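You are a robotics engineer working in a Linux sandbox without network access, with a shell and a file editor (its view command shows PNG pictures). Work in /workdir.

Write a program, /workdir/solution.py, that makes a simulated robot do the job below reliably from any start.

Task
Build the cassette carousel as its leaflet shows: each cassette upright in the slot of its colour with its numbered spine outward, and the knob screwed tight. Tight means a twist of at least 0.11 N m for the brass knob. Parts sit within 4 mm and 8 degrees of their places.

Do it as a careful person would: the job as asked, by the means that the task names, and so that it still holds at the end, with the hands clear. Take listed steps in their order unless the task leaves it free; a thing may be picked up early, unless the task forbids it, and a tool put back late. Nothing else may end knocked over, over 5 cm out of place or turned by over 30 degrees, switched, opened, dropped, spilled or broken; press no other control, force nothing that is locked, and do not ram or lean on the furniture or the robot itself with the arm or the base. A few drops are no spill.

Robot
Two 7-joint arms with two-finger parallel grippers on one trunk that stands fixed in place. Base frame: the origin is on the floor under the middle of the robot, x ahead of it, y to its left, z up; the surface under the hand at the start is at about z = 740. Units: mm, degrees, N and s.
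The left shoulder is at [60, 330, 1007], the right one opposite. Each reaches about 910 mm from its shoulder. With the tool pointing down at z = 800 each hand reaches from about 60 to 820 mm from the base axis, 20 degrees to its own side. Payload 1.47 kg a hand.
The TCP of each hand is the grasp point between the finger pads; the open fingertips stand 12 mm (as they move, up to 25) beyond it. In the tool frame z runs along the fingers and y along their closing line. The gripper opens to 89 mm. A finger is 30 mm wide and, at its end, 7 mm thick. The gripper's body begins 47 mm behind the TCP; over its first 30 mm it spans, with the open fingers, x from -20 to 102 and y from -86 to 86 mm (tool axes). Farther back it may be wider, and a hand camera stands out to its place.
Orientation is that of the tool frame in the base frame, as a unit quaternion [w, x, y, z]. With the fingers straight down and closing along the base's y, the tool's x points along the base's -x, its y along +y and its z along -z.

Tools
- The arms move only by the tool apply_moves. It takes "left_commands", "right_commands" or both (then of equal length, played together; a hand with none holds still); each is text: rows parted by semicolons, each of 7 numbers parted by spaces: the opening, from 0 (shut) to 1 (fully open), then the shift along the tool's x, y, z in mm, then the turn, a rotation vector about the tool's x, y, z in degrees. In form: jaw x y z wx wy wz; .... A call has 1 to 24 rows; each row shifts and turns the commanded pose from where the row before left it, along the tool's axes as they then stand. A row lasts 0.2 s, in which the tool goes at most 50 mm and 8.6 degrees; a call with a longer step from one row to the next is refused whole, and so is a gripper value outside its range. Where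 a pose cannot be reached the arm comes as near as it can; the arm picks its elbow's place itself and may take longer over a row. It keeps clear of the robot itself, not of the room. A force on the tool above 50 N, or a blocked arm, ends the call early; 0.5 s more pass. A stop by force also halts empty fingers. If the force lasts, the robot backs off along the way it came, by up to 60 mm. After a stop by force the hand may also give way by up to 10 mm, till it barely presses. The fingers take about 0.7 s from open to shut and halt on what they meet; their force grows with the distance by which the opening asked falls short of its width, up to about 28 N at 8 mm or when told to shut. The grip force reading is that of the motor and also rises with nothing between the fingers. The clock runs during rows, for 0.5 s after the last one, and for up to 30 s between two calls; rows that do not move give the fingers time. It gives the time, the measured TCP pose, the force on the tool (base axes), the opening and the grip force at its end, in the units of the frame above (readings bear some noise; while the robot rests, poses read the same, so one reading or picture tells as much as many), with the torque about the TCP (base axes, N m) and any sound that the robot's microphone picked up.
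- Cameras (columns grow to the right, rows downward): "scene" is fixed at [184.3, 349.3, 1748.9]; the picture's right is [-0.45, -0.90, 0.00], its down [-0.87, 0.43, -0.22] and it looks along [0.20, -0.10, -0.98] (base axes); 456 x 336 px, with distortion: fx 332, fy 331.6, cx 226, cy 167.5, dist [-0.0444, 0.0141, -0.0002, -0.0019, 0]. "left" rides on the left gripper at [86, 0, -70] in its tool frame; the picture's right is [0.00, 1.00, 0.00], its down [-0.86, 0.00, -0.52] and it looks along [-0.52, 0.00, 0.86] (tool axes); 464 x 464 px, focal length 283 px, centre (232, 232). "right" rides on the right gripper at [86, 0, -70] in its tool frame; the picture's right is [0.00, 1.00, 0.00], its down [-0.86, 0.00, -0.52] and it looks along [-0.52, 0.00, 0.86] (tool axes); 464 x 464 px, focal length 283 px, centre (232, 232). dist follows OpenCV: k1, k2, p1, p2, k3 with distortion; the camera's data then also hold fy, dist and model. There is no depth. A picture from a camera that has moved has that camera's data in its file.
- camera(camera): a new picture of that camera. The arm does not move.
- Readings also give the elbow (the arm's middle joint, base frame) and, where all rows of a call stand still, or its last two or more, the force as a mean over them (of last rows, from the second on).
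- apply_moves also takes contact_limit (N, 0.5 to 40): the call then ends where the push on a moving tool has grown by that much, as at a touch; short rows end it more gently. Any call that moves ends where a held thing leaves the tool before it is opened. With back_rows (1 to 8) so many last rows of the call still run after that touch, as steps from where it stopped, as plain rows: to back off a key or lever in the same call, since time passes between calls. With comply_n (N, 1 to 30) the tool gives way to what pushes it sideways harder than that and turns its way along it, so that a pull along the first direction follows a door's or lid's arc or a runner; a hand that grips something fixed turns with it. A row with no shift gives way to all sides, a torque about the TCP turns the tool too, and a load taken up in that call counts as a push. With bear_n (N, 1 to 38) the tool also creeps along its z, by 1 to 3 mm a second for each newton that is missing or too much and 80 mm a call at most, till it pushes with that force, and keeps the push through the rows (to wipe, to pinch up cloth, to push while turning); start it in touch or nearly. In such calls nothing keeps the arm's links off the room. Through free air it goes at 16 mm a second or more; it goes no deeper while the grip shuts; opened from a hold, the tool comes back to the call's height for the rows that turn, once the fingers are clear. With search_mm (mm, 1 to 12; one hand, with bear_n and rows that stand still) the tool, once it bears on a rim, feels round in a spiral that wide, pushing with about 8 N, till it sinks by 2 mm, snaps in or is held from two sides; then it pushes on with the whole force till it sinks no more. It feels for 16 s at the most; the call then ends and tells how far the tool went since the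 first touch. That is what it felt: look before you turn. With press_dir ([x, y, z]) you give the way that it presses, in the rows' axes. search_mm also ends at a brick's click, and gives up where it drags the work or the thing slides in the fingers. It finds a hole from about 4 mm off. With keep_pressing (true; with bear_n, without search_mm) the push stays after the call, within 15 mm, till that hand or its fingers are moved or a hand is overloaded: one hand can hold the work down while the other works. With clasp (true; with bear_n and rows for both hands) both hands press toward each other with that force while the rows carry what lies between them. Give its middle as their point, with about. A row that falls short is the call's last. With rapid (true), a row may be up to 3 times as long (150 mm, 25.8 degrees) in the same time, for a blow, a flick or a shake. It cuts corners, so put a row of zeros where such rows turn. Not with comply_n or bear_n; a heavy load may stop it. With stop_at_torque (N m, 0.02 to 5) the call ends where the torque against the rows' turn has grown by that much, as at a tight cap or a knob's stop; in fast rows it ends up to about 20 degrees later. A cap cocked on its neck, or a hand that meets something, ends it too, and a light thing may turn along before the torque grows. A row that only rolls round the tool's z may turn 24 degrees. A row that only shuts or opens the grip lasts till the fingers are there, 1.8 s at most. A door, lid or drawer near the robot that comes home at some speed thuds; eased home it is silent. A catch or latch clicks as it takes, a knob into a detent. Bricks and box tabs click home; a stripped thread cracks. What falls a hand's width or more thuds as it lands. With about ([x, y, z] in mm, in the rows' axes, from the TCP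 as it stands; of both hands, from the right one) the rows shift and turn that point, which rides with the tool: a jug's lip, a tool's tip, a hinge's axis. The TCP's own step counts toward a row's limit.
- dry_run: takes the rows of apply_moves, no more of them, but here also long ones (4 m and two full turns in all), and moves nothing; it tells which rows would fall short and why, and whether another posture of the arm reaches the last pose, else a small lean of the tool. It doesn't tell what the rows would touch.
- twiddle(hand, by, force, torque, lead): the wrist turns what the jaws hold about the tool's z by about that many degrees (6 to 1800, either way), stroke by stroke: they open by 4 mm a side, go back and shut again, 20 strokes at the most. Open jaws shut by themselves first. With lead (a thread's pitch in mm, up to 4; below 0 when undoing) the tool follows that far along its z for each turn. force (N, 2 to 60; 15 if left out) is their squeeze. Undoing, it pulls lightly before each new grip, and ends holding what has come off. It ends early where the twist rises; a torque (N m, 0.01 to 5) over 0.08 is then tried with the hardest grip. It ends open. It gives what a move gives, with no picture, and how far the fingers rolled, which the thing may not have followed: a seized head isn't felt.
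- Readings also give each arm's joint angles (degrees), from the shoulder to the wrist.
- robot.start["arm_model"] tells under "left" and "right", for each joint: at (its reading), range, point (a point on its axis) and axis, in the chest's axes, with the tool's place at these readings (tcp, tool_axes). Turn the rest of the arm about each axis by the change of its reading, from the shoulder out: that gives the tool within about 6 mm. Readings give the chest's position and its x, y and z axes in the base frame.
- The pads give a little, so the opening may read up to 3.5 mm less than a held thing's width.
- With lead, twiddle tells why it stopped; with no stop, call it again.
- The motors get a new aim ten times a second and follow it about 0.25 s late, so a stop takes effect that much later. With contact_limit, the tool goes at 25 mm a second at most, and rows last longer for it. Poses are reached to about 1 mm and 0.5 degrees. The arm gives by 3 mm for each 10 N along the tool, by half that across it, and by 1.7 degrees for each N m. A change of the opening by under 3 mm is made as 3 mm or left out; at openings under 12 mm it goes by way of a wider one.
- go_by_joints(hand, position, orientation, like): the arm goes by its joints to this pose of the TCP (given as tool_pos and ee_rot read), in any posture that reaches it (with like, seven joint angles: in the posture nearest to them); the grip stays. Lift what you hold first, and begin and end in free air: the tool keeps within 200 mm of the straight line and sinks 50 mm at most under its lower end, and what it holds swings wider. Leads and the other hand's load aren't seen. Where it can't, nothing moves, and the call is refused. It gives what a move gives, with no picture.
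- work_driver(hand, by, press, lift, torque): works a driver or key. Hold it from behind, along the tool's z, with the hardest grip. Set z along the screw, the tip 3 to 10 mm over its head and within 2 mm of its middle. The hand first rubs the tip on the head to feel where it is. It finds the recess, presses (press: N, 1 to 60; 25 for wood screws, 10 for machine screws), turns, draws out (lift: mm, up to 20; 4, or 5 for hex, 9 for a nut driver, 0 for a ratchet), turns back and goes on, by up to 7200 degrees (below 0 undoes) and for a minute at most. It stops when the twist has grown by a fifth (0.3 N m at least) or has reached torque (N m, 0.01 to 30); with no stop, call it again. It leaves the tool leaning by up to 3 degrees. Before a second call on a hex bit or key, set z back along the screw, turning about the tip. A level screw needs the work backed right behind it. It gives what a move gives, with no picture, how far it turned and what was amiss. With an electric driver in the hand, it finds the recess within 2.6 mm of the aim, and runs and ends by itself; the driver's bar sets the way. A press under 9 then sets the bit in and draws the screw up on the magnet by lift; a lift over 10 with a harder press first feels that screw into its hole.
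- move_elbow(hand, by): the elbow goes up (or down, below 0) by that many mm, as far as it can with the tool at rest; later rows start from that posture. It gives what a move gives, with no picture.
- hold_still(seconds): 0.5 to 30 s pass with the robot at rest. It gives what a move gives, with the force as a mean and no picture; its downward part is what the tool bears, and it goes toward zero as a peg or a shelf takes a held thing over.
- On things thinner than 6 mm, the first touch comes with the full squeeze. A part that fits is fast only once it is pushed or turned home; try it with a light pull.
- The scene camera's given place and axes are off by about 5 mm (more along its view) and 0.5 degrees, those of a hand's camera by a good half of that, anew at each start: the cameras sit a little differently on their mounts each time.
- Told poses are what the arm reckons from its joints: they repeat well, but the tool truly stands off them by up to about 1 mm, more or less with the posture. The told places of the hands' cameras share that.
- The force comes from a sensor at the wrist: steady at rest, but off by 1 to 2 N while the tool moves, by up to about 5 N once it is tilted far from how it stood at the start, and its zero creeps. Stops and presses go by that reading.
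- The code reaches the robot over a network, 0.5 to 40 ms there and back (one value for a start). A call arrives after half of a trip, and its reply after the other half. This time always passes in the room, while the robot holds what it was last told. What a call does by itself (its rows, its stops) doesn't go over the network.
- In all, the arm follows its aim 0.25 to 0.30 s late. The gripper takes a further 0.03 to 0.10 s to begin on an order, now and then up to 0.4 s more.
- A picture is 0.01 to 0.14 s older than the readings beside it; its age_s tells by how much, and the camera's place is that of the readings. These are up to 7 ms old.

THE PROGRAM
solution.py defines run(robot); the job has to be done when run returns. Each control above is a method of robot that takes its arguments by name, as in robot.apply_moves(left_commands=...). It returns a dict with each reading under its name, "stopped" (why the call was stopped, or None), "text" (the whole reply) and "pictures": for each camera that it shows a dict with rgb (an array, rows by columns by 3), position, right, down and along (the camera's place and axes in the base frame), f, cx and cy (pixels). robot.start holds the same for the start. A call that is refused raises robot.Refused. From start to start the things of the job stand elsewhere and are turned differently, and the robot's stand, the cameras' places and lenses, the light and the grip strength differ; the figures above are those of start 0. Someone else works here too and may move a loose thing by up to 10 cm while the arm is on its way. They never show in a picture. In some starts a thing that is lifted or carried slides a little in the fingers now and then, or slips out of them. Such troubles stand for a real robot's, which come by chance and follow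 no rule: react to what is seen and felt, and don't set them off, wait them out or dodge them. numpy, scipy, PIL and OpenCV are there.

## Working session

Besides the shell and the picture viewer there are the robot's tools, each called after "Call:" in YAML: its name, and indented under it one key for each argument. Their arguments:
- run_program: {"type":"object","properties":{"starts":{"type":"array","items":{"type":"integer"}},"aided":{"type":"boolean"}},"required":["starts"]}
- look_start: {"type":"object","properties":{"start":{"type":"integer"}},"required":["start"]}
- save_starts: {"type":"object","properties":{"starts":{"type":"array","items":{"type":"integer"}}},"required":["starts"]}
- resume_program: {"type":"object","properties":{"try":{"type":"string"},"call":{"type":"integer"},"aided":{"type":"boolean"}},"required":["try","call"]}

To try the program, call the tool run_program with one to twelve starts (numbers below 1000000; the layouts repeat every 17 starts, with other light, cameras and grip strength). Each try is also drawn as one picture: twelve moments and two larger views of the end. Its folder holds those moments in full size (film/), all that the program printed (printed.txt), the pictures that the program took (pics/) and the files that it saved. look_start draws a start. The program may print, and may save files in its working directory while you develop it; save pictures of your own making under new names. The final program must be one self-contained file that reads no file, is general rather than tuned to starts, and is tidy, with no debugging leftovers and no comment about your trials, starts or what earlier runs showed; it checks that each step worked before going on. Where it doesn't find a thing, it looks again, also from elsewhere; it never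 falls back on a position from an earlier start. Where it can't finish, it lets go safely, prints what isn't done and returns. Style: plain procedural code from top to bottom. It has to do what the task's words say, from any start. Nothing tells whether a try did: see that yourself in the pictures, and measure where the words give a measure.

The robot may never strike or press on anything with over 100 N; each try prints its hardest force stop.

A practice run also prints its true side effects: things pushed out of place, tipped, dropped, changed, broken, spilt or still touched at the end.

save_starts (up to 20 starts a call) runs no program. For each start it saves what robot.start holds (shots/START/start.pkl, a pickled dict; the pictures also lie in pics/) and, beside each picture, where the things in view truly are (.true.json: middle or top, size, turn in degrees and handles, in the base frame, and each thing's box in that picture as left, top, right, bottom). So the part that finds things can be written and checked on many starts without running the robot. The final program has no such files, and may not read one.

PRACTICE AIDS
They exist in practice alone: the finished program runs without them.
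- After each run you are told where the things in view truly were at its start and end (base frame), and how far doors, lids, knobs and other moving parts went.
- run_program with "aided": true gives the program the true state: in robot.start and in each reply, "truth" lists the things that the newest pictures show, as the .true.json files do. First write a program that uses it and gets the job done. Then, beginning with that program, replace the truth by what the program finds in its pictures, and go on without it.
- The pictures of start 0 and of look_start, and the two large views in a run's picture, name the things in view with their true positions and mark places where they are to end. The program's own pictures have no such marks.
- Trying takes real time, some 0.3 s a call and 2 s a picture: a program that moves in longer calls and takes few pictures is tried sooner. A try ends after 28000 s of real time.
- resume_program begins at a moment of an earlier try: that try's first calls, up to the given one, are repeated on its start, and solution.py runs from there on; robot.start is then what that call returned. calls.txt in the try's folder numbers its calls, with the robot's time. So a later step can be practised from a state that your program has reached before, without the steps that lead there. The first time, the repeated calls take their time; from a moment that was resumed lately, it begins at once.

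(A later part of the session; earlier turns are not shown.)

```bash
cd /workdir && ls -la solution.py && wc -l solution.py && python3 -m py_compile solution.py && ls -d runs/048* && ls runs/048_start310 && grep -nE "open\(|imwrite|np\.save|pickle|truth|DEBUG|debug" solution.py | head
```

```text
-rw-r--r-- 1 agent agent 108148 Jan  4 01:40 solution.py
2166 solution.py
runs/048_start307
runs/048_start308
runs/048_start309
runs/048_start310
runs/048_start311
runs/048_start312
runs/048_start313
runs/048_start314
runs/048_start315
runs/048_start316
runs/048_start317
runs/048_start318
calls.txt
film
film.png
pics
printed.txt
solution.py
```

```bash
cd /workdir && for d in runs/048_start*; do echo "== $d"; cat $d/printed.txt | tail -25; done
```

```text
== runs/048_start307
The carousel is built and its knob is tight.
== runs/048_start308
The carousel is built and its knob is tight.
== runs/048_start309
At foot: the crown can't be found.
The carousel is built and its knob is tight.
== runs/048_start310
At foot: the crown left the fingers.
At bearing: the fingers didn't close on the bearing as they should.
At red: the red left the fingers.
The carousel is built and its knob is tight.
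== runs/048_start311
The carousel is built and its knob is tight.
== runs/048_start312
The carousel is built and its knob is tight.
== runs/048_start313
The carousel is built and its knob is tight.
== runs/048_start314
At platter: the platter left the fingers.
At platter: the platter doesn't go into its place.
The carousel is built and its knob is tight.
== runs/048_start315
The carousel is built and its knob is tight.
== runs/048_start316
The carousel is built and its knob is tight.
== runs/048_start317
The carousel is built and its knob is tight.
== runs/048_start318
At foot: the fingers didn't close on the knob as they should.
At pink: the pink left the fingers.
The carousel is built and its knob is tight.
```

```bash
cd /workdir && for d in runs/048_start*; do cmp solution.py $d/solution.py && echo same $d; done
```

```text
same runs/048_start307
same runs/048_start308
same runs/048_start309
same runs/048_start310
same runs/048_start311
same runs/048_start312
same runs/048_start313
same runs/048_start314
same runs/048_start315
same runs/048_start316
same runs/048_start317
same runs/048_start318
```

View /workdir/runs/048_start310/film.png

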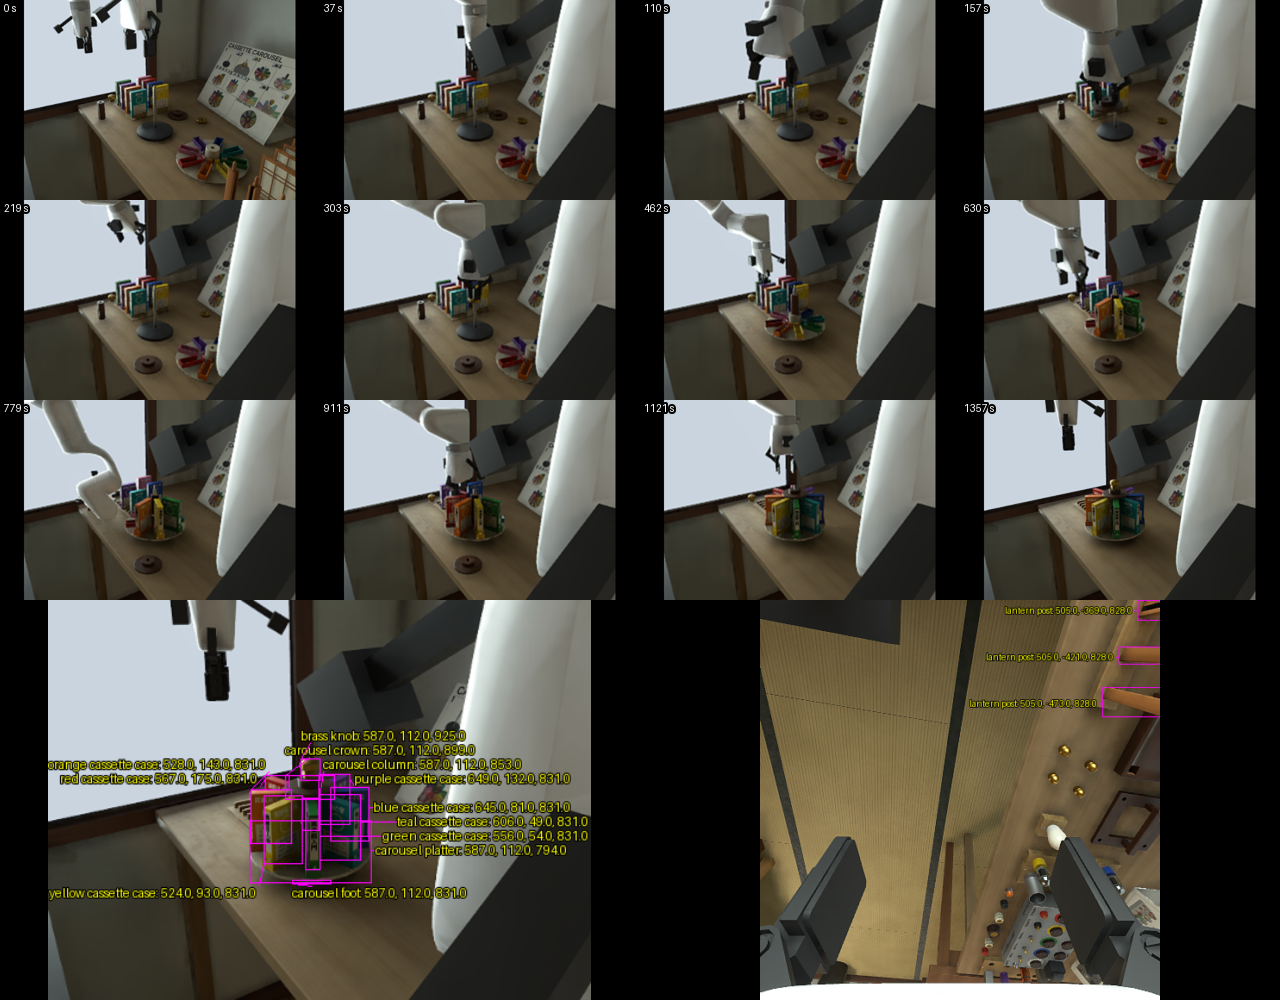

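View /workdir/runs/048_start314/film.png

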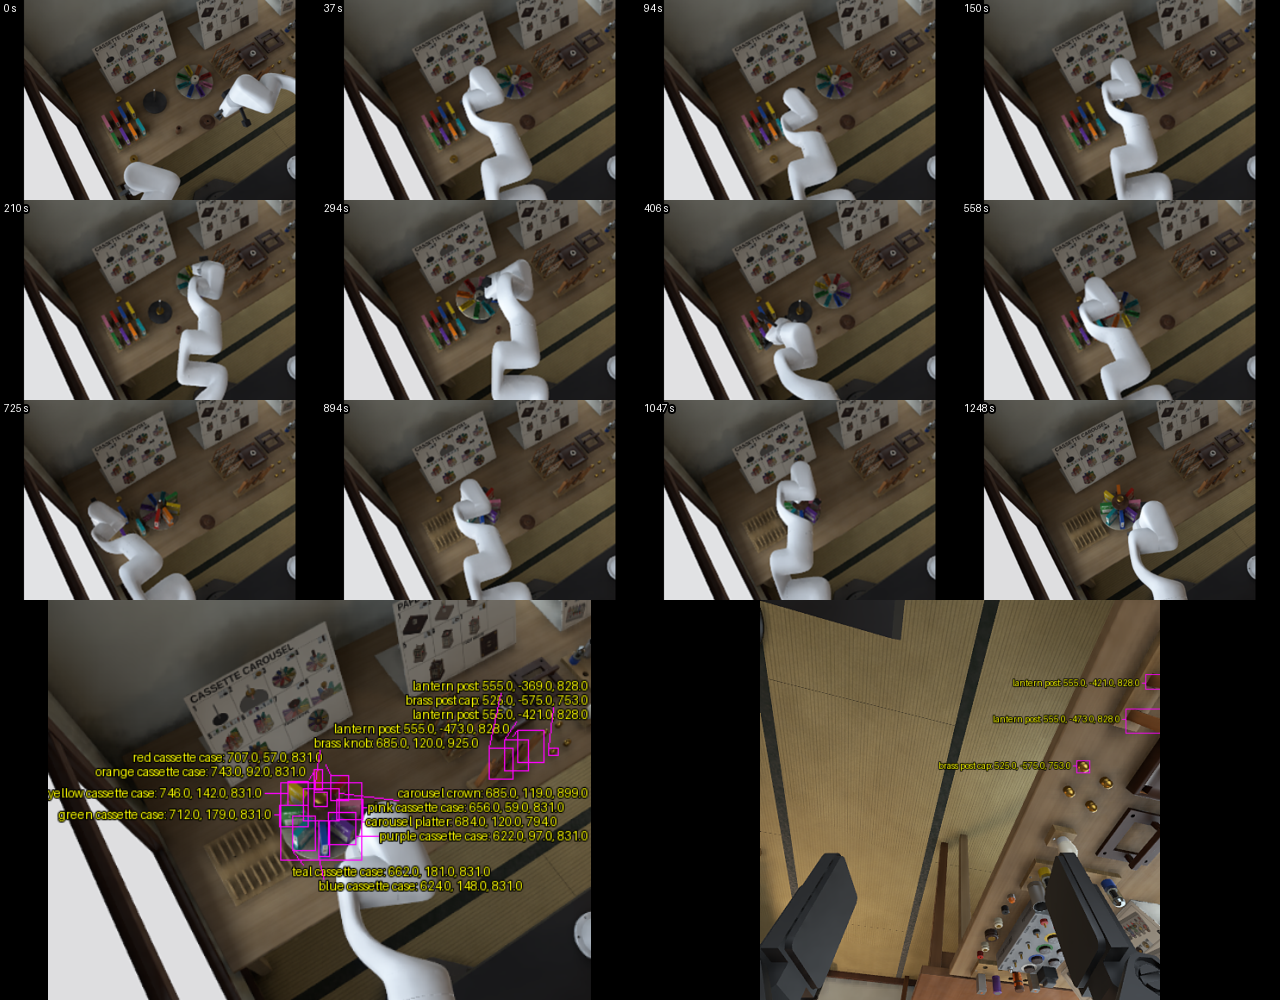

